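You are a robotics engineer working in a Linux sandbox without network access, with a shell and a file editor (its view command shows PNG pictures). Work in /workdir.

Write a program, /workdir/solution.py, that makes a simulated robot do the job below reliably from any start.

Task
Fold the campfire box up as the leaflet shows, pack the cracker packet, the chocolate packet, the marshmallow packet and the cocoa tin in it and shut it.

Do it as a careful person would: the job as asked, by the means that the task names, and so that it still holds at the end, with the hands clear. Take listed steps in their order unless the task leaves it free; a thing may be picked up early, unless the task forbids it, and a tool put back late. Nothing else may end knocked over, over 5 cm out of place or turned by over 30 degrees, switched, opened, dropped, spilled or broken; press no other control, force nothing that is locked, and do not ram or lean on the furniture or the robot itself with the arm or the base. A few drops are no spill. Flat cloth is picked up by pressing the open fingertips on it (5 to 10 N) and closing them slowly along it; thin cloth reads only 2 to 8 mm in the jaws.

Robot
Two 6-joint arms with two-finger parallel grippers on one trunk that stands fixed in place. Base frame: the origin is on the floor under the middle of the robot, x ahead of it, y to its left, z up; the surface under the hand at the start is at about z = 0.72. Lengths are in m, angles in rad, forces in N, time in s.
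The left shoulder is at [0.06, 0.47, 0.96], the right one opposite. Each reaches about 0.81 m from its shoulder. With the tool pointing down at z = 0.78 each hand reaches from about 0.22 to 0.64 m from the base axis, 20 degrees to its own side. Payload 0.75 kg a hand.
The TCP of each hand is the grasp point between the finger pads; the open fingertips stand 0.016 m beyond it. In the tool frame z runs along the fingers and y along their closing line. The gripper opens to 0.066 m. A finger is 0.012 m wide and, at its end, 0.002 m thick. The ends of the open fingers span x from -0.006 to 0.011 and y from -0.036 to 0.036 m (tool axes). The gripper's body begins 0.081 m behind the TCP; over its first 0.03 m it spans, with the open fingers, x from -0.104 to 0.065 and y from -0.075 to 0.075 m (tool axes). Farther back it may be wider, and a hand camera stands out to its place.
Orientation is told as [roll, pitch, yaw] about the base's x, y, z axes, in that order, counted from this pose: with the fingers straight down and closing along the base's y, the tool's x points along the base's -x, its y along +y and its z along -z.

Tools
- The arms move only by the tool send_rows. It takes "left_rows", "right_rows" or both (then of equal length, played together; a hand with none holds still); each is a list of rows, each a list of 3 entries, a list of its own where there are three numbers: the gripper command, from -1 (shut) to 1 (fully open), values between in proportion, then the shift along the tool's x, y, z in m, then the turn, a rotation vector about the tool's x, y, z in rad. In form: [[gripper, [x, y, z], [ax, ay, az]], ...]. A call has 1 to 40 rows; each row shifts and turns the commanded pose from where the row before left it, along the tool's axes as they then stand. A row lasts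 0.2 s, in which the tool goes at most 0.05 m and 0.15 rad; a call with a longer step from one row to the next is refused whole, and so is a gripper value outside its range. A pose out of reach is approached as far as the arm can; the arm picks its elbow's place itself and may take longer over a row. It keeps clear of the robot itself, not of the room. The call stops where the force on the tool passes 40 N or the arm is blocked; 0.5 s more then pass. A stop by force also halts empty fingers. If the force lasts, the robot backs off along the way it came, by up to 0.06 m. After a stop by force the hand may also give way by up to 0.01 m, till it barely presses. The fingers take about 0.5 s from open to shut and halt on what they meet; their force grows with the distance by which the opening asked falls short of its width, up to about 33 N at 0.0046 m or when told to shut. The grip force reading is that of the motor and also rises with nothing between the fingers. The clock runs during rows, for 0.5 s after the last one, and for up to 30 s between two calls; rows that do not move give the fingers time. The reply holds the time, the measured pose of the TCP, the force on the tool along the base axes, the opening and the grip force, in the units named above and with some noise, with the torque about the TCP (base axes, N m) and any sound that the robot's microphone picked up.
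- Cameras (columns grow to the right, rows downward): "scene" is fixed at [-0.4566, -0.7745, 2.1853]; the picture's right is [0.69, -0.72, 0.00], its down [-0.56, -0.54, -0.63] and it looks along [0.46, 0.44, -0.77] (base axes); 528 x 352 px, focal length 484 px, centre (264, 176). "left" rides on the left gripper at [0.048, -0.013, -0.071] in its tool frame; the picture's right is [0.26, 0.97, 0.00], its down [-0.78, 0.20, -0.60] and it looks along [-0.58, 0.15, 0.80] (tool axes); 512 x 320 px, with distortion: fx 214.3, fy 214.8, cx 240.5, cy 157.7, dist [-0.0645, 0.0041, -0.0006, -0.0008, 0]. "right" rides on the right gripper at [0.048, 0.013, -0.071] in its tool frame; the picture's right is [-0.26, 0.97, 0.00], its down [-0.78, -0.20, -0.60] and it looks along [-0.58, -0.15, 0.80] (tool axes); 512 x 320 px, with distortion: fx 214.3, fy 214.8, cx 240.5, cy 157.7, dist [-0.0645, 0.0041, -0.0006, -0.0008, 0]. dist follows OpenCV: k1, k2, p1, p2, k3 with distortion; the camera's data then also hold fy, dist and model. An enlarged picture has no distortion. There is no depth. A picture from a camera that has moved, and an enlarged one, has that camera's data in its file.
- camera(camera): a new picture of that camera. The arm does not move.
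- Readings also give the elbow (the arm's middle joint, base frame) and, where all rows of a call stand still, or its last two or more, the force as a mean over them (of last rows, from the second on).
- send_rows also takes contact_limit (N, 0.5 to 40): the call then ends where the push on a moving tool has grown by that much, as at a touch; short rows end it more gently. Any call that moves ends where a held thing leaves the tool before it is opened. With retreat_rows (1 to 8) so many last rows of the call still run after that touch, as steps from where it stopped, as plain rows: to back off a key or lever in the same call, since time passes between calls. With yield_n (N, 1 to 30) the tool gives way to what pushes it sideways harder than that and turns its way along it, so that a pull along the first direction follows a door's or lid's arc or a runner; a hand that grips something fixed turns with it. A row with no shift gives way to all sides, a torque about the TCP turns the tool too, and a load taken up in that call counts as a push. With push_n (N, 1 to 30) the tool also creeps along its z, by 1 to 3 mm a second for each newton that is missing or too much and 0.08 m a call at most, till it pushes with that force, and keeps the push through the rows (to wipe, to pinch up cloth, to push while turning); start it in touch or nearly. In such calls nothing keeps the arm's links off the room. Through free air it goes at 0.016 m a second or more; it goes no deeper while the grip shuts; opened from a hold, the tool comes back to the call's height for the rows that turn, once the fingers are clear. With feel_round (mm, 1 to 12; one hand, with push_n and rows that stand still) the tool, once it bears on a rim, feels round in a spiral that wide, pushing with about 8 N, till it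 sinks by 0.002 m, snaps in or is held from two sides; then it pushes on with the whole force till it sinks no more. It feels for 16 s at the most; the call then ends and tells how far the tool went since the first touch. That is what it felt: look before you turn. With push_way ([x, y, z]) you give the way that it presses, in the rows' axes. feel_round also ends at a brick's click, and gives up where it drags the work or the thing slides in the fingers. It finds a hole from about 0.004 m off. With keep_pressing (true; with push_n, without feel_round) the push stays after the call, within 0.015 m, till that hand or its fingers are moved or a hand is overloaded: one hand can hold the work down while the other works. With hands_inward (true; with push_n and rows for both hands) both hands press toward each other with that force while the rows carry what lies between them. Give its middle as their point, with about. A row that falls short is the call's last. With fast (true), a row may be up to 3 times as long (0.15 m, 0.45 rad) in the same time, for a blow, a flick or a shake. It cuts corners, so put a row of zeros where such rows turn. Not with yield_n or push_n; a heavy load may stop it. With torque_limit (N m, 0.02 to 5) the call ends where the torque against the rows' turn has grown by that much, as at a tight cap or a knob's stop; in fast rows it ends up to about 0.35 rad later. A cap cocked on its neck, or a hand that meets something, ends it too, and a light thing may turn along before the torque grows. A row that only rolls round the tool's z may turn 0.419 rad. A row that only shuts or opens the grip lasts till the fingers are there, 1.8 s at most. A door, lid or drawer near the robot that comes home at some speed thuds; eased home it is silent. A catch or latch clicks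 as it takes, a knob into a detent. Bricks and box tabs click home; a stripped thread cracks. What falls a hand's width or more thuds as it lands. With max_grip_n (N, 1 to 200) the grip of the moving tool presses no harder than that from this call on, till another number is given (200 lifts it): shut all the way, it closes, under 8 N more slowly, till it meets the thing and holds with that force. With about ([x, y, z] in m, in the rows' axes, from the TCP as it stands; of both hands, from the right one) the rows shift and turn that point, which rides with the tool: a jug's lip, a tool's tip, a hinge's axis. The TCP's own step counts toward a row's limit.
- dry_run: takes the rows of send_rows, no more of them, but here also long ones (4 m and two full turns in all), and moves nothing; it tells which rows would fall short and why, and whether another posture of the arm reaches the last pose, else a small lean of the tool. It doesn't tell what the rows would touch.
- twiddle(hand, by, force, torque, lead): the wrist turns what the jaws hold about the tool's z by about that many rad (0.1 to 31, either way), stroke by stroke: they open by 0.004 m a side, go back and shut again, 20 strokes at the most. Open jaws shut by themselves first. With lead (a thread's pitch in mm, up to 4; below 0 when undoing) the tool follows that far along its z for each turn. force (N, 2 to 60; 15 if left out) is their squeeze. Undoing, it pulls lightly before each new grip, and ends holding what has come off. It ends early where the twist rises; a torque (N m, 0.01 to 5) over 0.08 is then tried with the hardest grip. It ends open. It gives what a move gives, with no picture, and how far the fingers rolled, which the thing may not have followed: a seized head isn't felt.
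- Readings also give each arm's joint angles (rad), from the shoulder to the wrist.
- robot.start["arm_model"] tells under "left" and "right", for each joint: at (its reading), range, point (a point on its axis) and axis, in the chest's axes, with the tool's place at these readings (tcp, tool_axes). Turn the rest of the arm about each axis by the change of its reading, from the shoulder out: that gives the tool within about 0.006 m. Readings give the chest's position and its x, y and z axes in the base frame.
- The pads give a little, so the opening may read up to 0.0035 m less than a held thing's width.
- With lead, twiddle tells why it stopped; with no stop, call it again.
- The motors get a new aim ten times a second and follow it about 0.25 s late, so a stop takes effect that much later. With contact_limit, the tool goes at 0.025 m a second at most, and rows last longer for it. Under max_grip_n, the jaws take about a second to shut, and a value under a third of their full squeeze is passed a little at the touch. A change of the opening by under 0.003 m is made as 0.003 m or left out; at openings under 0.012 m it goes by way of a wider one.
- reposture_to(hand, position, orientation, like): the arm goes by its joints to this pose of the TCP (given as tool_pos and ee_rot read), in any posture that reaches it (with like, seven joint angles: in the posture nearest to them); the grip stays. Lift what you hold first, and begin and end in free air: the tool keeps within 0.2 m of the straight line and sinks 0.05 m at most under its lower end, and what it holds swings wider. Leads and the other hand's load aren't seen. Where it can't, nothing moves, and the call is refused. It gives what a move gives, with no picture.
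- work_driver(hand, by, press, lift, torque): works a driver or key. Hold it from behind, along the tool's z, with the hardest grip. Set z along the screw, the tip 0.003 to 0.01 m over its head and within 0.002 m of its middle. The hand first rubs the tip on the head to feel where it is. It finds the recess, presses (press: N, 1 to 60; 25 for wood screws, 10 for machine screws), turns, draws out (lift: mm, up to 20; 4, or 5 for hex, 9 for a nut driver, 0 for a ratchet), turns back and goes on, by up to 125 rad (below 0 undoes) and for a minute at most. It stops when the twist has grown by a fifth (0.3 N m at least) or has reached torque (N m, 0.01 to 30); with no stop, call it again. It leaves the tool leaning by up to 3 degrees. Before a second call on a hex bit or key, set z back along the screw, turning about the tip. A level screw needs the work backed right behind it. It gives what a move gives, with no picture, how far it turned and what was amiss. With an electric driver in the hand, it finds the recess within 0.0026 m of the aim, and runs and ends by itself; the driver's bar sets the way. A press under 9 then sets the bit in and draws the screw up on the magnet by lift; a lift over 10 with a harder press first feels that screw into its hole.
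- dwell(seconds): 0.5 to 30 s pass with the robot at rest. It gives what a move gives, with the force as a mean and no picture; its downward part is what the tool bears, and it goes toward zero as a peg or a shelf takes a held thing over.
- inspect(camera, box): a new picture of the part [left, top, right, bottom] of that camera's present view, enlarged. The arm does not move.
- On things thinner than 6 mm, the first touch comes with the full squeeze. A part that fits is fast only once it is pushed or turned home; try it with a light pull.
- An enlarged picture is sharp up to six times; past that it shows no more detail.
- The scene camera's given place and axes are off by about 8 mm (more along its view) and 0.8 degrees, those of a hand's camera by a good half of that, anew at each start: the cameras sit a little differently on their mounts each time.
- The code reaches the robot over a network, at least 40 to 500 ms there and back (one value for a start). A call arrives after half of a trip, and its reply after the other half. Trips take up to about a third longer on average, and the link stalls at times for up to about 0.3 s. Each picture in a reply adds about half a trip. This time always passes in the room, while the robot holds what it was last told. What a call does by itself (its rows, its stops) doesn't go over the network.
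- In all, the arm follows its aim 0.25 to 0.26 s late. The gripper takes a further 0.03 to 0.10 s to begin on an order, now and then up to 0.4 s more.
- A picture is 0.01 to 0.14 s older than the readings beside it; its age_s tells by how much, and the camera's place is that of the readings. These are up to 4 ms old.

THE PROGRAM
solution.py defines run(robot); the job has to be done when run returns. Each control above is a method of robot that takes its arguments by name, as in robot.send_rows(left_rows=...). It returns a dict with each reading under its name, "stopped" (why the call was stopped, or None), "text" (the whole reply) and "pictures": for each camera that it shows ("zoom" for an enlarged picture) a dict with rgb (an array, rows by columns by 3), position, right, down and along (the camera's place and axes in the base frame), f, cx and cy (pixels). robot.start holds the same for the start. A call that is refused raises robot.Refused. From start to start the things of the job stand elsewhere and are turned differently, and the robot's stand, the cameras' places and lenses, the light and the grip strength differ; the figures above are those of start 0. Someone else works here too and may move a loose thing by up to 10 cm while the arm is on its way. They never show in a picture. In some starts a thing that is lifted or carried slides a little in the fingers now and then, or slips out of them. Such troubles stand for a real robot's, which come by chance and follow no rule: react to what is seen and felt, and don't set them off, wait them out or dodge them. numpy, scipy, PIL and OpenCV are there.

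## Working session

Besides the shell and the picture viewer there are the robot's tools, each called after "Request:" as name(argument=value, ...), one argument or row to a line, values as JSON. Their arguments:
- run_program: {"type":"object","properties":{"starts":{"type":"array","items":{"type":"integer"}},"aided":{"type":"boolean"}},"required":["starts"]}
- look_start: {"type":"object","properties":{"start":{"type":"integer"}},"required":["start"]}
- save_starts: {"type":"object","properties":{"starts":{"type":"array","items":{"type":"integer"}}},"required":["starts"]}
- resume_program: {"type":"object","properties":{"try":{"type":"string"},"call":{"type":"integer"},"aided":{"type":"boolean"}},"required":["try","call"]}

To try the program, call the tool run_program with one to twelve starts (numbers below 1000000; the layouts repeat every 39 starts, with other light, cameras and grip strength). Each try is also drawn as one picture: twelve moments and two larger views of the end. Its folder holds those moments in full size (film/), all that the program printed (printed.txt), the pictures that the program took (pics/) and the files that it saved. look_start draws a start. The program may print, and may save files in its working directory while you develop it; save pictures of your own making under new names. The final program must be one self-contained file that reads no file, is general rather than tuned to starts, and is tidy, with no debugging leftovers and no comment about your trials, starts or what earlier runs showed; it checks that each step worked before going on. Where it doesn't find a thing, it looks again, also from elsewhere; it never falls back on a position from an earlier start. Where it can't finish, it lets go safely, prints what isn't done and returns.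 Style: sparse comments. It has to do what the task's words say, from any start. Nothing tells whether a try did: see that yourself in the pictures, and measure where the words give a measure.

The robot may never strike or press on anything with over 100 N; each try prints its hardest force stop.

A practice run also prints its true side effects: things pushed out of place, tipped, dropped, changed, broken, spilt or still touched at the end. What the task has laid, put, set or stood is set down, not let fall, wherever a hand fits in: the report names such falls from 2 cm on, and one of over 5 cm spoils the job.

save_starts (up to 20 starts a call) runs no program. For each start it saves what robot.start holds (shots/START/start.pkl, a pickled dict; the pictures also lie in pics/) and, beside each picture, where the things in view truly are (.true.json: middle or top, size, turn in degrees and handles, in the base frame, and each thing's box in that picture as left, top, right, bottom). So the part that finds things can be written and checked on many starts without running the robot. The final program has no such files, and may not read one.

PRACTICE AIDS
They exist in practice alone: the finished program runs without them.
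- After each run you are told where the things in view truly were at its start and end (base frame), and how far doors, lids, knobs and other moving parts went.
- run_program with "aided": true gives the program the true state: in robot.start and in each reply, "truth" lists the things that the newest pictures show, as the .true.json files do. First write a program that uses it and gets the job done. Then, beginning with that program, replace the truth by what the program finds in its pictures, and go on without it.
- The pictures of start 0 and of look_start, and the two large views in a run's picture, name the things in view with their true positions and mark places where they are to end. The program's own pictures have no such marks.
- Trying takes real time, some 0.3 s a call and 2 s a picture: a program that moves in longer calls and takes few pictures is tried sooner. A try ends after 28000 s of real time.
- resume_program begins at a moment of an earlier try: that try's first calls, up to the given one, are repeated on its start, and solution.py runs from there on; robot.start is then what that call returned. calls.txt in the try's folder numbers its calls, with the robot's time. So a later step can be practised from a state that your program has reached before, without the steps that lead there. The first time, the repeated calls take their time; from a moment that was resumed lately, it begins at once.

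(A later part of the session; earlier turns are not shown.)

```bash
cd /workdir; cat src/f_arm.py src/g_rig.py src/h_lever.py
```

```text
@lru_cache(None)
def hand_shape(opening_mm):
    """The hand as boxes [low, high] in tool axes from the fingertips, and as points."""
    boxes = [[-20, -76, -118, 20, 76, -88], [38, -14, -112, 66, 14, -82], [-116, -26, -158, -38, 26, -108],
             [-42, -40, -216, 42, 40, -118]]
    half = opening_mm / 2
    for near, far, x0, x1, thick in ((0, 8, -4, 10, 5), (8, 20, -11, 13, 10), (20, 45, -20, 20, 20), (45, 88, -28, 28, 26)):
        boxes += [[x0, half, -far, x1, half + thick, -near], [x0, -half - thick, -far, x1, -half, -near]]
    boxes = np.array(boxes, float).reshape(-1, 2, 3) / 1000 - (TIP_X, 0, 0)
    grids = [np.meshgrid(*[np.linspace(a, b, int((b - a) / 0.025) + 2) for a, b in zip(*box)]) for box in boxes]
    return boxes, np.vstack([np.stack(grid, -1).reshape(-1, 3) for grid in grids])


def hand_points(p, R, grip):
    return hand_shape(round(33 * (grip + 1) / 4) * 4)[1] @ R.T + p


def clearance(pose, points):
    p, R, grip = pose[:3]
    boxes, local = hand_shape(round(33 * (grip + 1) / 4) * 4)[0], ((points - p) @ R)[:, None]
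    return np.linalg.norm(np.maximum(boxes[:, 0] - local, local - boxes[:, 1]).clip(0), axis=2).min(initial=1)


def gap(one, other):
    return min(clearance(one, hand_points(*other[:3])), clearance(other, hand_points(*one[:3])))


def jaws(mm):
    return float(np.clip(mm / 33 - 1, -1, 1))


FREE = np.zeros(3)


class Arm:
    """Turns paths of (tip, axes, grip, push) into rows, leading the soft joints by their sag, friction and load."""

    def __init__(self, name, start, world):
        self.name, self.world = name, world
        self.side = 1 if name == 'left' else -1
        self.sign = np.array([-1, 1, 1, -1, 1, -1.0]) if name == 'left' else np.ones(6)
        self.kin = world.kin[name] = Kin(np.add(start['chest position'], [0.06, 0.47 * self.side, 0]))
        self.way, self.grip = np.zeros(6), 1.0
        self.read(start)
        self.sync(self.q + self.lead(self.q, FREE))

    def read(self, reply):
        value = lambda key: np.array(reply[f'{self.name}_{key}'], float)
        R = Rotation.from_euler('xyz', value('ee_rot')).as_matrix() @ DOWN_AXES
        self.q = self.kin.ik(value('tool_pos') + TIP * R[:, 2], R, value('joint angles')[[0, 1, 3, 4, 5, 6]] * self.sign)
        self.force, self.torque, self.opening = value('ft_force'), value('torque'), 1000 * float(value('opening'))

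    def lead(self, q, push):
        motion, weight = self.kin.levers(q)
        friction = np.abs(weight - motion @ push / 20) * [0, 27, 23, 0, 0, 0] + [2.5, 1, 2, 3, 3, 3]
        return (weight * [0, -38, -37, -30, -65, 0] + self.way * friction) / 1000 + motion @ push / STIFFNESS

    def sync(self, command):
        self.command, self.aim, self.push = command, self.q.copy(), FREE
        self.bias = command - self.q - self.lead(self.q, FREE)

    def pose(self, q=None):
        return self.kin.true(self.q if q is None else q, self.world[self.name])

    def solve(self, p, R, near=None):
        return self.kin.solve(p, R, self.world[self.name], near)

    def room(self, poses):
        """The least room, in rad, to the joint limits, the straight wrist and the robot's own platform."""
        least, q = 1, None
        for p, R, grip, *_ in poses:
            q, points = self.solve(p, R, q), hand_points(p, R, grip)
            platform = np.maximum(points[:, 0] - 0.183, points[:, 2] - 0.85).min()
            least = min(least, (q - LOW).min(), (HIGH - q).min(), HIGH[1] - 0.04 - q[1], q[4] - 0.25, 10 * platform)
        return least

    def path(self, waypoints, step, turn):
        last, out = (*self.pose(self.aim), self.grip, self.push), []
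        for point in waypoints:
            new = [old if value is None else value for old, value in zip(last, (*point, None, None, None))]
            shift, spin, more = new[0] - last[0], rotvec(last[1].T @ new[1]), new[3] - last[3]
            count = int(max(np.linalg.norm(v) / most for v, most in ((shift, step), (spin, turn), (more, 4)))) + 1
            out += [(last[0] + shift * t, last[1] @ rv(spin * t), new[2], last[3] + more * t)
                    for t in np.arange(1, count + 1) / count]
            last = new
        return out

    def rows(self, path):
        rows = []
        for p, R, grip, push in path:
            q = self.solve(p, R, self.aim)
            loading = self.kin.levers(q)[0] @ (push - self.push) / STIFFNESS
            self.way = np.clip(self.way + (q - self.aim + 0.3 * loading) / 0.002, -1, 1)
            self.aim, self.push, self.grip, self.bias = q, push, grip, 0.7 * self.bias
            goal = q + self.lead(q, push) + self.bias
            shift, spin = self.step(goal)
            over = max(np.linalg.norm(shift) / 0.047, np.linalg.norm(spin) / 0.14)
            if over > 1:
                goal = self.command + (goal - self.command) / over
                shift, spin = self.step(goal)
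            self.command = goal
            rows.append([float(grip), shift.tolist(), spin.tolist()])
        return rows

    def step(self, goal):
        (p0, R0), (p1, R1) = self.kin.fk(self.command), self.kin.fk(goal)
        return R0.T @ (p1 - p0 - TIP * (R1[:, 2] - R0[:, 2])), rotvec(R0.T @ R1)
class Stopped(Failed):
    pass


class Rig:
    def __init__(self, robot):
        self.robot, self.world, self.reply = robot, World(), robot.start
        self.arms = {hand: Arm(hand, robot.start, self.world) for hand in HANDS}
        self.scene = View(robot.start['pictures']['scene'])
        self.unsure, self.out = set(self.arms.values()), set()

    def take(self, reply):
        self.reply = reply
        for arm in self.arms.values():
            arm.read(reply)

    def vet(self, paths):
        for k in range(len(next(iter(paths.values()))) - 1, -1, -2):
            poses = [paths[hand][k][:3] if hand in paths else (*arm.pose(), arm.grip) for hand, arm in self.arms.items()]
            if gap(*poses) < 0.003:
                raise Failed('the hands would meet')
        for hand, path in paths.items():
            q = self.arms[hand].aim
            for p, R, _, _ in path:
                q = self.arms[hand].solve(p, R, q)
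                if (q < LOW).any() or (q > HIGH).any():
                    raise Failed(f'out of the {hand} arm\'s reach: {q.round(2)}')

    def go(self, moves, step=0.03, turn=0.09, **options):
        """Plays {arm: waypoints}; a waypoint is (tip, axes, grip, push), where None or nothing keeps the last."""
        paths = {arm.name: arm.path(points, step, turn) for arm, points in moves.items()}
        count = max(map(len, paths.values()))
        paths = {hand: path + path[-1:] * (count - len(path)) for hand, path in paths.items()}
        self.vet(paths)
        for first in range(0, count, 40):
            rows = {f'{hand}_rows': self.arms[hand].rows(path[first:first + 40]) for hand, path in paths.items()}
            try:
                self.take(self.robot.send_rows(**rows, **options))
                trouble = self.reply['stopped'] or ('out of reach' in self.reply['text'] and 'out of reach')
            except self.robot.Refused as refusal:
                trouble = str(refusal)
            if trouble:
                for arm in moves:
                    arm.sync(arm.q.copy())
                self.unsure |= set(moves)
                raise Stopped(trouble)

    def grip(self, arm, opening, most=200):
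        arm.grip = jaws(opening)
        self.take(self.robot.send_rows(**{f'{arm.name}_rows': [[arm.grip, [0, 0, 0], [0, 0, 0]]]}, max_grip_n=most))

    def trace(self, arm, poses, **options):
        """Goes through the poses one by one, leading the arm by as much as its load holds it back."""
        lead = FREE
        for p, R, grip, *_ in poses:
            self.go({arm: [(p + lead, R, grip)]}, 0.008, **options)
            lead = np.clip(lead + 0.7 * (p - arm.pose()[0]), -0.018, 0.018)

    def reset(self, arm):
        """Makes the commanded pose known again; the hand has to be in free air."""
        p, R = arm.kin.fk(arm.q)
        q = arm.q
        self.take(self.robot.reposture_to(hand=arm.name, position=(p - TIP * R[:, 2]).tolist(),
                                          orientation=Rotation.from_matrix(R @ DOWN_AXES).as_euler('xyz').tolist(),
                                          like=np.insert(q * arm.sign, 2, 0).tolist()))
        arm.way = np.clip(arm.way + (arm.q - q) / 0.002, -1, 1)
        arm.sync(q)
        self.unsure.discard(arm)

    def above(self, arm, p, R, grip, clear):
        p = p + UP * max(0, TABLE + clear - hand_points(p, R, grip)[:, 2].min())
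        inward = unit((arm.kin.S - p) * [1, 1, 0])
        options = [p + inward * d for d in (0, 0.02, 0.04, 0.07, 0.1)]
        return max(options, key=lambda o: min(arm.room([(o, R, grip)]), 0.05))

    def travel(self, arm, p, R, grip=None, clear=0.11):
        """Up till the hand clears this height, over by the joints, and down."""
        grip = arm.grip if grip is None else grip
        self.out.add(arm)
        here, axes = arm.pose(arm.aim)
        points = [(self.above(arm, here, axes, arm.grip, clear), axes, None, FREE)]
        if arm in self.unsure:
            self.go({arm: points})
            self.reset(arm)
        a, b = arm.solve(*points[0][:2], arm.aim), arm.solve(self.above(arm, p, R, grip, clear), R)
        for q in np.linspace(a, b, int(np.abs(b - a).max() / 0.07) + 2)[1:]:
            tip, axes = arm.pose(q)
            points.append((tip + UP * max(0, TABLE + clear - hand_points(tip, axes, grip)[:, 2].min()), axes, grip))
        self.go({arm: points + [(p, R)]}, 0.04, 0.12)

    def parking(self, arm):
        """A pose off the work where the arm hides the least of the table from the scene camera."""
        spots = np.mgrid[0.27:0.58:0.05, -0.4:0.41:0.05, TABLE:TABLE + 0.1].reshape(3, -1).T
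        rays, options = unit(spots - self.scene.eye), []
        for x, y, z in ((0.32, 0.47, 0.93), (0.3, 0.58, 0.93), (0.45, 0.55, 0.93), (0.52, 0.53, 0.93), (0.07, 0.2, 0.95)):
            p = np.array([x, y * arm.side, z])
            out = unit((p - arm.kin.S) * [1, 1, 0])
            R = frame(out * 0.3 - UP, -out)
            joints = np.vstack([arm.kin.chain(arm.solve(p, R))[2][1:4], p]) - self.scene.eye
            links = np.vstack([np.linspace(a, b, 8) for a, b in zip(joints, joints[1:])])
            hidden = np.linalg.norm(np.cross(links[:, None], rays), axis=2).min(0) < 0.06
            options.append((hidden @ (0.5 - np.abs(spots[:, 1])) + 0.5 * (x < 0.2) + x, p, R))
        return min(options, key=lambda o: o[0])[1:]

    def park(self, arm, clear=0.11):
        self.travel(arm, *self.parking(arm), None, clear)
        self.out.discard(arm)

    def look(self, arm):
        return View(self.robot.camera(camera=arm.name)['pictures'][arm.name], arm.name, arm.q)

    def overview(self, centre=None, radius=0.3):
        if centre is None:
            return View(self.robot.camera(camera='scene')['pictures']['scene'])
        camera = self.world.camera(self.scene)
        uv, r = self.scene.project(centre, camera), radius * self.scene.f / np.linalg.norm(centre - camera[0])
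        size = np.array(self.scene.rgb.shape[1::-1])
        box = np.r_[np.clip(uv - r, 0, size - 20), np.clip(uv + r, 20, size)].astype(int).tolist()
        return View(self.robot.inspect(camera='scene', box=box)['pictures']['zoom'])
def tilted(toward, degrees, x):
    """Tool axes with the fingers pointing down and by so much toward a level direction."""
    c, s = cs(degrees)
    return frame(toward * s - UP * c, x)


def roomiest(options, hindrance=lambda choice: 0):
    """Of (cost, arm, poses, choice) options, the choice that leaves its arm room at the least cost and hindrance."""
    rooms = [arm.room(poses) for _, arm, poses, _ in options]
    merits = [(min(room, 0.12) - cost, choice) for room, (cost, _, _, choice) in zip(rooms, options) if room > 0]
    best = -0.5, None
    for merit, choice in sorted(merits, key=lambda m: -m[0]):
        if merit > best[0]:
            best = max(best, (merit - hindrance(choice), choice), key=lambda m: m[0])
    if best[1] is None:
        raise Failed('no pose within reach')
    return best[1]


class Stance:
    """A hand's poses in a plane across a crease: u (mm) toward the flat panel's free edge, z up from the table.

    The heel is the finger on the crease's inner side, the toe the outer one; roll (degrees) lifts the toe."""

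    def __init__(self, rig, arm, crease, along, lean, flip):
        self.rig, self.arm, self.lean, self.flip = rig, arm, lean, flip
        _, _, at, self.way = PANELS[crease]
        self.at = at * [1000, 1000, 0] + np.abs(self.way[[1, 0, 2]]) * along
        self.load = 0

    def frame(self):
        out = self.rig.world.way(*self.way)
        return self.rig.world.point(*self.at), out, np.cross(out, UP)

    def pose(self, u, z, roll, opening, finger=-1, grip=None, push=(0, 0)):
        origin, out, axis = self.frame()
        turn = rv(axis * rad(roll))
        z += 1 + 5 * abs(cs(self.lean)[1]) * cs(roll)[0]
        tip = origin + (out * u + UP * z - finger * turn @ out * opening / 2) / 1000
        return (tip, turn @ tilted(axis, self.lean, axis * self.flip), jaws(opening if grip is None else grip),
                out * push[0] + UP * (push[1] - self.load))

    def finger(self, which=-1):
        """Where the heel (-1) or the toe (1) is now, as u, z and roll."""
        origin, out, _ = self.frame()
        p, R = self.arm.pose()
        across = R[:, 1] * np.sign(R[:, 1] @ out)
        tip = (p - origin) * 1000 + which * across * self.arm.opening / 2
        roll = np.degrees(np.arctan2(across[2], across @ out))
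        return tip @ out, tip[2] - 1 - 5 * abs(R[2, 0]), roll

    def go(self, *points, press=None, step=0.006, **options):
        self.rig.go({self.arm: points}, step, 0.06, **options)
        if press:
            self.load = float(np.clip(self.load + 0.4 * (press - self.arm.force[2]), 0.6 * press, 1.35 * press))


class Lever(Stance):
    """Folds a panel with one hand: the heel pins the parent panel while the toe takes the free edge up and over."""

    def plan(self, width, rest):
        self.width, self.rest = width, rest
        self.heel = max(width * cs(rest)[0] + 1.5 * cs(rest)[1] - 62.5, -width - 4)
        self.press = 23 if rest < 5 else 21 if rest > 60 else 18
        self.most = 34 if rest < 5 else min(38, np.degrees(np.arcsin(min(1, 0.64 * width / -self.heel))))

    def outline(self):
        return [self.pose(self.heel, z, roll, opening) for z, roll, opening in
                ((55, 0, 66), (3, -3, 66), (3, self.most / 2, 58), (3, self.most, 20), (3, self.most, 66))]

    def seat(self):
        flat = self.rest < 5
        self.roll = -3.5 if flat else 0
        self.go(self.pose(self.heel, 9, self.roll, 66))
        self.aim = 2 * self.heel - self.finger()[0]
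        self.go(self.pose(self.aim, 3, self.roll, 66))
        self.load = self.press
        for _ in range(5):
            self.go(self.pose(self.aim, 3, self.roll, 66), press=self.press)
            short = -2.5 - self.finger()[2]
            if abs(self.arm.force[2] - self.press) < 5 and (short < 0.15 or not flat):
                break
            self.roll += np.clip(short, 0, 0.8) * flat

    def move(self, roll, opening, inward=0):
        before, was = self.roll, self.arm.opening
        self.roll = roll
        self.go(*[self.pose(self.aim, 3, before + (roll - before) * t, was + (opening - was) * t, grip=33 * (self.arm.grip + 1),
                            push=(-inward, 0)) for t in (0.5, 1)], press=self.press)

    def prise(self):
        """The edge sticks on the toe's pad and is carried up by the roll, till it is steep enough to slide."""
        squeeze, angle = 12 if self.rest < 5 else 9, self.rest
        for _ in range(4):
            opening = self.arm.opening
            self.move(self.roll, opening - 4)
            self.rig.grip(self.arm, opening - 7.5, squeeze)
            if self.arm.opening > opening - 4.5:
                break
        for roll in (10, 19, 27, self.most):
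            opening = self.arm.opening
            self.move(roll, opening - 1)
            slant = np.degrees(np.arcsin(cs(self.rest)[1] - self.heel * cs(roll)[1] / self.width))
            if slant > 33:
                return roll + slant
            self.rig.grip(self.arm, max(12, self.arm.opening - 7), squeeze)
            if self.rest < 5 and self.arm.opening < opening - 7.5:
                break

    def push(self, start, top):
        """The edge slides along the pad, and the closing toe lays the panel over."""
        for angle in np.linspace(start, top, int((top - start) / 11) + 2)[1:]:
            h, roll = -self.finger()[0], np.clip(min(angle - 58, 20 + 1.5 * (175 - angle)), min(self.roll, 20), self.most)
            c, s = cs(angle - roll)
            edge, tip = self.width * c + 1.5 * s + h * cs(roll)[0], (h * cs(angle)[1] + 1.5 * cs(angle)[0] + 1.5) / s
            opening = np.clip(edge if c > 0.05 else min(edge, tip), max(12, self.arm.opening - 11), 66)
            self.move(roll, opening, 4 * (angle > 115))
            self.rig.grip(self.arm, opening, 28 if angle > 135 else 14)
            if opening < 12.5:
                break

    def work(self, top):
        self.seat()
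        start = self.prise() if self.rest < 33 else self.rest
        if start:
            self.push(start, top)
        self.let_go()

    def let_go(self):
        """A tip that is lifted at a slant can take the card with it, so the hand rolls back first."""
        heel, opening, self.load = self.finger()[0], self.arm.opening, 9
        self.go(*[self.pose(heel, 3, self.roll, d) for d in np.linspace(opening, 66, int((66 - opening) / 5) + 2)],
                *[self.pose(heel, 3, roll, 66) for roll in np.linspace(self.roll, min(self.roll, 14), 4)[1:]], step=0.01)
        heel, self.load, self.roll = self.finger()[0], 0, min(self.roll, 14)
        self.go(self.pose(heel, 3, self.roll, 66), self.pose(heel + 4, 25, self.roll, 66), step=0.01)
```

```bash
cd /workdir; cat src/j_job.py; cat dev/H.py; cat solution.py; cat dev/o dev/ov dev/off.py dev/sub.py dev/mont.py
```

```text
STATION = np.array([0.405, -0.1])


class Job(Rig):
    def survey(self):
        for arm in self.arms.values():
            self.park(arm)
        if not self.world.find_box(self.overview(np.array([0.4, 0, TABLE]), 0.45)):
            raise Failed('the blank is not in sight')
        self.world.see(self.overview(self.world.point(0, 75), 0.33))
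        self.lidward = 1 if self.world.way(0, 1)[1] > 0 else -1
        self.lid_arm, self.front_arm = [self.arms[hand] for hand in HANDS[::self.lidward]]
        for arm in self.arms.values():
            self.calibrate(arm)
            self.park(arm)
        self.world.see(self.overview(self.world.point(0, 75), 0.33))

    def calibrate(self, arm):
        good = 0
        for yaw, lean, height in ((0, 15, 0.15), (70, 0, 0.11), (-60, 25, 0.11), (0, 0, 0.08), (35, 30, 0.09)):
            options = []
            for y in range(0, 200, 40):
                spot = self.world.point(0, 140 + y if arm is self.lid_arm else -y) + UP * height
                spot[0] = np.clip(spot[0], 0.33, 0.43)
                out = unit((spot - arm.kin.S) * [1, 1, 0])
                for more in (0, 12, -12):
                    pose = spot, tilted(out, lean + more, rz(rad(yaw)) @ -out), 1
                    options.append((y / 4000 + abs(more) / 500, arm, [pose], pose))
            self.travel(arm, *roomiest(options), clear=0.07)
            view = self.look(arm)
            if arm.name not in self.world.mount:
                offset, turn, misfit = find_mount(view, *arm.kin.fk(arm.q), arm.opening / 1000)
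                if misfit > 0.8:
                    continue
                self.world.mount[arm.name] = offset, turn
            good += self.world.see(view)
        if good < 3:
            raise Failed(f'the {arm.name} camera does not make out the blank')

    def stance(self, kind, crease, alongs, poses, arms=None, hindrance=lambda stance: 0):
        options = []
        for arm in arms or self.arms.values():
            for along in alongs:
                for lean in (0, 8, -8, 16, -16, 24, -24, 32, -32):
                    for flip in (1, -1):
                        stance = kind(self, arm, crease, along, lean, flip)
                        wrist = abs(arm.solve(*stance.pose(0, 0, 0, 0)[:2])[5])
                        cost = 0.002 * abs(lean) + 0.004 * wrist + 0.0002 * abs(along - alongs[0]) + 0.02 * (arm not in self.out)
                        options.append((cost, arm, poses(stance), stance))
        return roomiest(options, hindrance)

    def alone(self, arm):
        for other in self.out - {arm}:
            self.park(other)

    def withdraw(self, arm, wider=0, by=0.05):
        p, R = arm.pose()
        self.go({arm: [(p, R, jaws(arm.opening + wider), FREE), (p + unit(UP - 2 * R[:, 2]) * by,)]}, 0.015)

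    def obstacles(self, *but):
        solids = [solid for name, solid in zip(PANELS, self.world.solids('box')) if name not in but]
        points = edge_points(solids)
        return points[points[:, 2] > TABLE + 0.012]

    def relocate(self, crease=None, angles=()):
        """Finds the box anew from above, with both arms out of the way."""
        for arm in list(self.out):
            self.park(arm)
        for _ in range(2):
            if self.world.find_box(self.overview(np.array([0.4, 0, TABLE]), 0.45)):
                self.world.see(self.overview(self.world.point(0, 75), 0.33))
                return
        raise Failed('the box is not in sight')

    def sighted(self, arm, crease=None, angles=(None,), drift=0.003):
        """Looks for the box with the hand's camera; False if it is not where the hand was sent for."""
        world, view = self.world, self.look(arm)
        expected, kept = world['box'], (world.x, world.P)

        def suppose(angle, spread):
            world.blur('box', np.multiply([1, 1, 4], spread))
            if angle is not None:
                world.expect(crease, angle, 6)

        for spread, least in ((drift, 0.88), (0.02, 0.85), (0.04, 0.8)):
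            if world.choose(view, 'box', [lambda a=a: suppose(a, spread) for a in angles], least):
                return (np.abs(world['box'] - expected) < (0.015, 0.015, 0.08)).all()
        self.relocate()
        return False

    def fold(self, crease, enough):
        width, alongs, top = FOLDS[crease[0] if isinstance(crease, tuple) else crease]
        world, angles, drift = self.world, [self.world.angle(crease)], 0.003
        moving = [crease] + [name for name, panel in PANELS.items() if panel[1] == crease]

        def poses(lever):
            lever.plan(width, world.angle(crease))
            return lever.outline()

        for _ in range(12):
            card = self.obstacles(*moving)
            lever = self.stance(Lever, crease, alongs, poses, None, lambda lever: crowding(lever.outline(), card))
            arm = lever.arm
            self.alone(arm)
            self.travel(arm, *lever.pose(lever.heel, 30 if angles[-1] < 5 else 62, 0, 66)[:3], clear=0.07)
            if not self.sighted(arm, crease, angles, drift):
                continue
            angle = world.angle(crease)
            if angle > enough:
                return
            try:
                lever.plan(width, angle)
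                lever.go(lever.pose(lever.heel, 30 if angle < 5 else 55, 0, 66), step=0.02)
                lever.work(top)
                drift = 0.008
            except Stopped:
                self.withdraw(arm, 66)
                drift = 0.025
            angles = range(max(0, int(angle) - 8), 110, 12)
            world.expect(crease, min(angle + 20, 90))
        raise Failed(f'cannot fold {crease}')

    def shift(self, goal, handles):
        """Slides the box to the goal by one of its standing walls."""
        world = self.world
        for _ in range(5):
            start = world['box']
            way = np.r_[goal[:2] - start[:2], wrap(goal[2] - start[2])]
            if (np.abs(way) < (0.008, 0.015, 0.04)).all():
                return
            options = []
            for crease in handles:
                width, alongs, _ = FOLDS[crease[0] if isinstance(crease, tuple) else crease]
                angle = world.angle(crease)
                grasp = lambda s, r, opening, grip=None: s.pose(*np.multiply(cs(s.angle), r), s.angle - 90, opening, 0, grip)

                for part in (1, 0.6, 0.3):
                    def poses(s):
                        s.angle, s.width, s.part, s.crease = angle, width, part, crease
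                        return [grasp(s, width + 25, 30)] + [carried(grasp(s, width - 16, 30), start, way * part * t) for t in (0, 0.5, 1)]
                    try:
                        options.append(self.stance(Stance, crease, alongs, poses))
                        break
                    except Failed:
                        pass
            if not options:
                break
            s = max(options, key=lambda s: s.part)
            self.alone(s.arm)
            self.travel(s.arm, *grasp(s, s.width + 25, 30)[:3], clear=0.06)
            world.blur('box', [0.005, 0.005, 0.03])
            if not world.measure(self.look(s.arm), s.crease, [s.angle]):
                raise Failed('lost sight of the box')
            way += (start - world['box']) / s.part
            start, s.angle = world['box'], min(world.angle(s.crease) + 6, 91)
            held = grasp(s, s.width - 16, 30, 0)
            s.go(grasp(s, s.width + 20, 30), grasp(s, s.width - 16, 30), step=0.01)
            s.go(held, max_grip_n=20)
            lifted = (held[0] + UP * 0.003, *held[1:])
            s.go(*[carried(lifted, start, way * s.part * t) for t in np.linspace(0, 1, 6)], carried(held, start, way * s.part), step=0.012)
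            self.withdraw(s.arm, 25, 0.045)
            world.guess('box', start + way * s.part, [0.012, 0.012, 0.06])
            if not world.see(self.look(s.arm)):
                raise Failed('lost sight of the box')

    def attitude(self, arm, paths, hindrance):
        """The best of the paths that paths(R) lists for tool axes R."""
        out, options = unit((paths(DOWN_AXES)[0][0][0] - arm.kin.S) * [1, 1, 0]), []
        for lean, swing in [(0, 0)] + [(lean, swing) for lean in (12, 23, 33, 40) for swing in (0, 35, -35, 70, -70)]:
            for spin in range(-135, 136, 45):
                for k, path in enumerate(paths(tilted(rz(rad(swing)) @ out, lean, rz(rad(spin)) @ -out))):
                    options.append((0.001 * lean + 0.0001 * abs(spin) + 0.01 * k, arm, path[::max(1, len(path) // 3)], path))
        return roomiest(options, hindrance)

    def hold(self, arm, spots, work, press=16):
        """Pins the box to the table with shut fingertips, out of the way of the other hand's poses."""
        card = self.obstacles()
        (p, R, _), = self.attitude(arm, lambda R: [[(self.world.point(*spot) + UP * 0.004, R, -1)] for spot in spots],
                                   lambda path: crowding(path, card) + meeting(path[0], work))
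        self.travel(arm, p + UP * 0.01, R, -1, 0.085)
        self.go({arm: [(p, R, -1, -UP * press)]}, 0.005)

    def lift_off(self, arm):
        self.go({arm: [(*arm.pose(), None, FREE), (arm.pose()[0] + UP * 0.02,)]}, 0.01)

    def clamp(self, arm, side, alongs, avoid):
        """Pinches a side upright and presses it on the table."""
        world, card = self.world, self.obstacles(side)
        poses = lambda s: [s.pose(8, 75, 0, 46, 0), s.pose(8, 22, 0, 46, 0), s.pose(0, 20, 0, 0, 0)]
        s = self.stance(Stance, side, alongs, poses, [arm],
                        lambda s: 2 * max(0, 0.09 - clearance(poses(s)[2], avoid)) + crowding(poses(s), card))
        self.travel(arm, *poses(s)[0][:3], 0.075)
        world.blur('box', [0.004, 0.004, 0.02])
        if not world.measure(self.look(arm), side, [world.angle(side)]):
            raise Failed('lost sight of the box')
        s.go(s.pose(8, 60, 0, 46, 0), poses(s)[1], step=0.012)
        s.go(*[s.pose(8 * t, 20, 0, 46 * t, 0) for t in (0.7, 0.4, 0.1, 0)], s.pose(0, 20, 0, 0, 0, push=(0, -12)), max_grip_n=200)
        return s

    def unclamp(self, s):
        s.go(s.pose(0, 20, 0, 0, 0), *[s.pose(8 * t, 22, 0, 46 * t, 0) for t in (0.2, 0.5, 1)], s.pose(8, 70, 0, 46, 0), step=0.012)

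    def tuck(self, ear):
        side, end = ear[1], -1 if ear[0] == 'front ear' else 1
        arm, other = (self.lid_arm, self.front_arm)[::end]
        at = lambda a, z=48: self.world.point(side * (91.5 - 36 * cs(a)[1] + 11 * cs(a)[0]),
                                              end * (83.3 + 36 * cs(a)[0] + 11 * cs(a)[1]), z)
        self.alone(other)
        s = self.clamp(other, ('side', side), [-end * y for y in (55, 40, 25)], np.linspace(at(165), at(165, 220), 8))
        held, card = (*other.pose(), -1), self.obstacles(ear, ('side', side))
        sweep = [at(a) for a in (*range(-40, 171, 15), 170, 140)] + [at(130, 85)]
        path = self.attitude(arm, lambda R: [[(p + 0.016 * R[:, 2], R, -1) for p in sweep]],
                             lambda path: meeting(held, path[7::3]) + crowding(path[::3], card))
        self.travel(arm, *path[0], 0.075)
        self.go({arm: path[1:-2]}, 0.008)
        self.go({arm: path[-2:]}, 0.01)
        self.world.expect(ear, 90, 8)
        self.park(arm)
        self.unclamp(s)

    def curl(self):
        """Folds the inner wall over; the other hand keeps the front wall flat till it stands upright."""
        world, arm = self.world, self.front_arm
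        self.fold('top', 7)
        at = lambda s, *angles: [s.pose(*on_inner(0, 0, angle, 36), -42, 26, 1) for angle in angles]
        first = lambda s: [s.pose(u, 3.5, -42, 26, 1) for u in (68, 56, 47)] + at(s, 18, 32, 47, 62, 76, 88)
        s = self.stance(Stance, 'top', [30, -30], lambda s: first(s)[::2] + at(s, 135), [arm])
        self.park(arm)
        self.hold(self.lid_arm, [(0, -108)], at(s, 76, 95))
        self.travel(arm, *first(s)[0][:3], 0.06)
        world.see(self.look(arm))
        self.trace(arm, first(s), max_grip_n=200)
        s.go(*at(s, 70, 45), step=0.012)
        self.lift_off(self.lid_arm)
        self.hold(self.lid_arm, [(0, 45), (0, 60)], at(s, 135))
        self.trace(arm, at(s, 65, 85, 100, 115, 125, 135))
        s.go(*at(s, 110, 85, 60), s.pose(70, 25, -42, 26, 1), step=0.012)
        world.expect('top', 30, 8)
        world.expect('inner', 30, 8)

    def roll_in(self):
        """Lifts the front wall; then the toe keeps it upright while the heel rolls the inner wall down."""
        world, arm = self.world, self.front_arm

        def lift(s):
            spots = [(78, 8), (66, 3), (56, 3), (50, 3), on_front(10, 46)] + [on_front(a, 42) for a in (22, 36, 50, 64, 78)]
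            return [s.pose(u, z, -45, 66, 1) for u, z in spots]

        def roll(s):
            path = [s.pose(u, 42, -45, 37, 1) for u in (75, 55, 35, 22, 12)]
            for total, tilt in ((68, -43), (80, -35), (93, -27), (107, -18), (120, -10), (135, -5), (150, 0), (163, 0), (175, 0)):
                u, z = on_inner(87, 49.9, total, 27)
                path.append(s.pose(u, z, tilt, max(12.5, (3.5 - u) / cs(tilt)[0])))
            return path

        s = self.stance(Stance, 'front', [0], lambda s: (lift(s) + roll(s))[::3], [arm])
        self.travel(arm, *lift(s)[0][:3], 0.04)
        world.see(self.look(arm))
        self.trace(arm, lift(s))
        s.go(s.pose(*on_front(50, 42), -45, 66, 1), s.pose(105, 40, -45, 66, 1), step=0.015)
        self.trace(arm, roll(s))
        return s


def on_front(angle, r):
    c, s = cs(angle)
    return r * c + 1.5 * s, 1.5 + r * s - 1.5 * c


def on_inner(front, height, total, r):
    """The point r from the inner wall's crease on its outer face, for the front wall's angle and the turn over its top."""
    c, s = cs(front + total)
    return np.multiply(cs(front), height) + np.multiply(cs(front + total / 2), 6.8) + (r * c + 1.5 * s, 1.5 + r * s - 1.5 * c)


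def crowding(poses, points):
    return 30 * max(0, 0.009 - min(clearance(pose, points) for pose in poses))


def meeting(pose, others):
    least = min(gap(pose, other) for other in others)
    return 5 * max(0, 0.03 - least) + 60 * max(0, 0.008 - least)


def carried(pose, place, way):
    """The pose, moved along with a thing at this place that goes this way (x, y, yaw)."""
    centre, turn = np.r_[place[:2], 0], rz(way[2])
    return (centre + turn @ (pose[0] - centre) + np.r_[way[:2], 0], turn @ pose[1], *pose[2:])


FOLDS = {'top': (54.4, (0,), 90), 'side': (50.2, (0, 30, -30, 55, -55), 157), 'wing': (42, (235, 260, 210), 164), 'flap': (42, (0, 30, -30), 171)}
"""dev harness: loads src, logs every move and every view to out.txt"""
import sys,os,pickle,inspect,time
sys.path.insert(0,'/workdir/dev')
import S
from S import *
from vis import overlay
J=None
def truth(): return {t['name'].replace('campfire ',''):t for t in J.reply.get('truth',[])}
def angles():
    return ' '.join(sorted(f"{''.join(w[0] for w in t['name'].split()[2:])}={t['now']:.0f}" for t in J.reply.get('truth',[]) if abs(t.get('now',0))>0.5))
def boxtxt():
    b=truth().get('box')
    if not b: return ''
    w=J.world['box']; e=rz(-w[2])[:2,:2]@(np.array(b['centre'][:2])-w[:2])*1000
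    return 'b[%.0f %.0f %.0f%s]'%(*e,np.degrees(wrap(rad(b['yaw'])-w[2])),' t%.0f'%b['tilt'] if b['tilt'] else '')
def caller():
    fr=[f for f in inspect.stack(0)[2:] if f.function not in('go','_go','<listcomp>','<lambda>')]
    st=next((f.frame.f_locals['self'] for f in fr if isinstance(f.frame.f_locals.get('self'),Stance)),None)
    return fr[0].function+(':'+fr[1].function if fr[0].function in('travel','see','measure') else ''),st
N=[0]
def short(c): return c if isinstance(c,str) else ('l' if c[1]<0 else 'r')+''.join(w[0] for w in c[0].split())
def install(job):
    global J
    J=job; sys.stdout=open('out.txt','w',buffering=1); os.makedirs('ov',exist_ok=True)
    go0,see0,match0=Rig.go,World.choose,World.match
    def _go(self,moves,*a,**k):
        err=None
        try: go0(self,moves,*a,**k)
        except Failed as e: err=e
        name,st=caller(); o='#%d %.0f %s'%(N[0],self.reply['clock'],name); B=rz(self.world['box'][2])
        f=lambda v,d=0:' '.join('%.*f'%(d,x) for x in v)
        for arm in moves:
            if st and st.arm is arm:
                _,out,ax=st.frame(); T=(arm.torque-np.cross(TIP*arm.pose()[1][:,2],arm.force))@ax
                o+=' %s A[%s] B[%s] o%.1f S%.0f F[%.0f %.0f %.0f] T%.2f'%(arm.name[0],f(st.finger(),1),f(st.finger(1)[:2],1),arm.opening,self.reply[arm.name+'_finger_force'],arm.force@out,arm.force@ax,arm.force[2],T)
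            else:
                p=arm.pose()[0]; o+=' %s[%s] e[%s] F[%s] o%.0f'%(arm.name[0],f((p-self.world.point(0,0))@B*1000),f((p-arm.pose(arm.aim)[0])@B*1000,1),f(arm.force@B),arm.opening)
        note=[l[:110] for l in self.reply['text'].split('\n') if not l.startswith(('left_','right_','left joints','right joints','chest','clock','stops so'))]
        print(o,angles(),boxtxt(),'ERR %s'%err if err else '',note or '')
        if err: raise err
    def _match(self,view,thing):
        r=match0(self,view,thing); k=r[2]*r[3]**2
        if k>=getattr(view,'bestk',-1): view.bestk=k; view.best=(r[2],r[3]); cv2.imwrite('ov/%03d_%s.png'%(view.no,thing.split()[0]),overlay(view)[...,::-1])
        return r
    def report(view,ok,extra=''):
        w=J.world; print('  VIEW %d %s %s n%d %.2f'%(view.no,view.hand or 'scene','ok' if ok else 'BAD',*getattr(view,'best',(0,0))),extra,'|',angles(),boxtxt())
    def _see(self,view,thing='box',*a,**k):
        view.bestk=-1; ok=see0(self,view,thing,*a,**k); t=truth().get(thing)
        report(view,ok,' '.join('%s=%.0f'%(short(c),self.angle(c)) for c in CREASES if abs(self.angle(c))>1.5) if thing=='box' else thing+(' err[%.0f %.0f %.0f]'%(*(self[thing][:2]-t['centre'][:2])*1000,np.degrees(wrap(2*(self[thing][2]-rad(t['yaw'])))/2)) if t else '')); return ok
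    grip0=Rig.grip
    def _grip(self,arm,*a,**k):
        grip0(self,arm,*a,**k); name,st=caller()
        print('#%d grip'%N[0],('A[%.1f %.1f] B[%.1f %.1f] '%(*st.finger()[:2],*st.finger(1)[:2]) if st else '')+'o%.1f S%.0f Fz%.0f'%(arm.opening,self.reply[arm.name+'_finger_force'],arm.force[2]),angles(),boxtxt(),'ERR '+self.reply['stopped'] if self.reply['stopped'] else '')
    Rig.grip=_grip
    init0=View.__init__
    def _init(self,*a,**k): init0(self,*a,**k); self.no=N[0]
    Rig.go,World.choose,World.match,View.__init__=_go,_see,_match,_init
class Counted:
    def __init__(s,robot): s.r=robot; s.start=robot.start; s.Refused=robot.Refused
    def __getattr__(s,n):
        f=getattr(s.r,n)
        def g(**k): N[0]+=1; return f(**k)
        return g
def checkpoint(name):
    d={k:v for k,v in J.__dict__.items() if k not in('robot','reply')}
    pickle.dump((N[0],d),open('ck_%s.pkl'%name,'wb')); print('CHECKPOINT',name,N[0])
def start(robot,ck=None):
    job=Job.__new__(Job)
    if ck:
        N[0],d=pickle.load(open('/workdir/runs/'+ck,'rb')); job.__dict__.update(d); job.robot=Counted(robot); job.reply=robot.start; job.__dict__.setdefault('out',set())
    else: job.__init__(Counted(robot))
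    install(job); return job
def guard(f):
    import traceback
    try: f()
    except Exception: traceback.print_exc(file=sys.stdout)
import sys,os; sys.path.insert(0,'/workdir/dev')
from H import *
def run(robot):
    j=start(robot,'042_start2/ck_drag.pkl'); j.unsure|=set(j.arms.values()); j.out=set(j.arms.values()); guard(lambda:job(j))
def job(j):
    j.fold(('side',-1),50)
    j.shift(np.array([0.395,-0.115,0]),[('side',-1)]); checkpoint('sh')
    j.fold(('side',-1),85); checkpoint('s1')
    j.fold(('side',1),85); checkpoint('s2')
    j.shift(np.array([0.395,-0.01,0]),[('side',-1),('side',1)]); checkpoint('mid')
    for e in (('front ear',-1),('front ear',1),('back ear',1),('back ear',-1)):
        j.tuck(e)
    for a in j.arms.values(): j.park(a)
    j.world.blur('box',[0.005,0.005,0.03])
    j.world.see(j.overview(j.world.point(0,0),0.25)); checkpoint('ears')
    j.curl(); checkpoint('curl')
#!/bin/bash
# dev/o [run suffix] : prints out.txt of the newest run (or newest matching)
cd /workdir/runs; d=$(ls -d *$1 | sort -n | tail -1); cat $d/out.txt | cut -c1-200
#!/bin/bash
# views, checkpoints, errors and the line before each let_go
/workdir/dev/o $1 | awk '/ let_go / && prev ~ / move | grip /{print prev} /VIEW|CHECK|ERR|Error|Failed|File|NOTE/{print} {prev=$0}'
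import sys,pickle; sys.path.insert(0,'/workdir/dev')
from S import *
import S
def load(ck):
    job=Job.__new__(Job); n,d=pickle.load(open('/workdir/runs/'+ck,'rb')); job.__dict__.update(d); return job
def sub(f,a,b):
    f='/workdir/'+f; s=open(f).read(); assert s.count(a)==1,(f,a,s.count(a)); open(f,'w').write(s.replace(a,b))
def between(f,a,b,new):
    f='/workdir/'+f; s=open(f).read(); i=s.index(a); k=s.index(b,i+1) if b else len(s); open(f,'w').write(s[:i]+new+s[k:])
#!/usr/bin/env python3
import sys,glob,os
from PIL import Image, ImageDraw
a=sys.argv[1:]
runs=sorted(glob.glob('/workdir/runs/*'),key=lambda p:int(os.path.basename(p).split('_')[0]))
d='/workdir/runs/%03d_start%s'%(int(a[0].split('_')[0]),a[0].split('_')[1]) if '_' in a[0] else runs[-1] if a[0]=='-' else [r for r in runs if int(os.path.basename(r).split('_')[0])==int(a[0])][0]
pat=a[1] if len(a)>1 else 'pics/*.png'
cols=int(a[2]) if len(a)>2 else 3
fs=[]
for p in pat.split(','): fs+=sorted(glob.glob(d+'/'+p))
fs=[f for f in fs if not os.path.basename(f).startswith('000_')]
if len(a)>3: fs=eval('fs['+a[3]+']')
sc=float(a[4]) if len(a)>4 else 1
ims=[Image.open(f).convert('RGB') for f in fs]
ims=[m.resize((int(m.width*sc),int(m.height*sc))) for m in ims]
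w=max(m.width for m in ims);h=max(m.height for m in ims)
W=Image.new('RGB',(w*cols,h*((len(ims)+cols-1)//cols)))
for i,m in enumerate(ims):
    ImageDraw.Draw(m).text((3,3),os.path.basename(fs[i]),fill=(255,255,0))
    W.paste(m,(w*(i%cols),h*(i//cols)))
W.save('/tmp/m.png'); print(d,len(fs),W.size)
```

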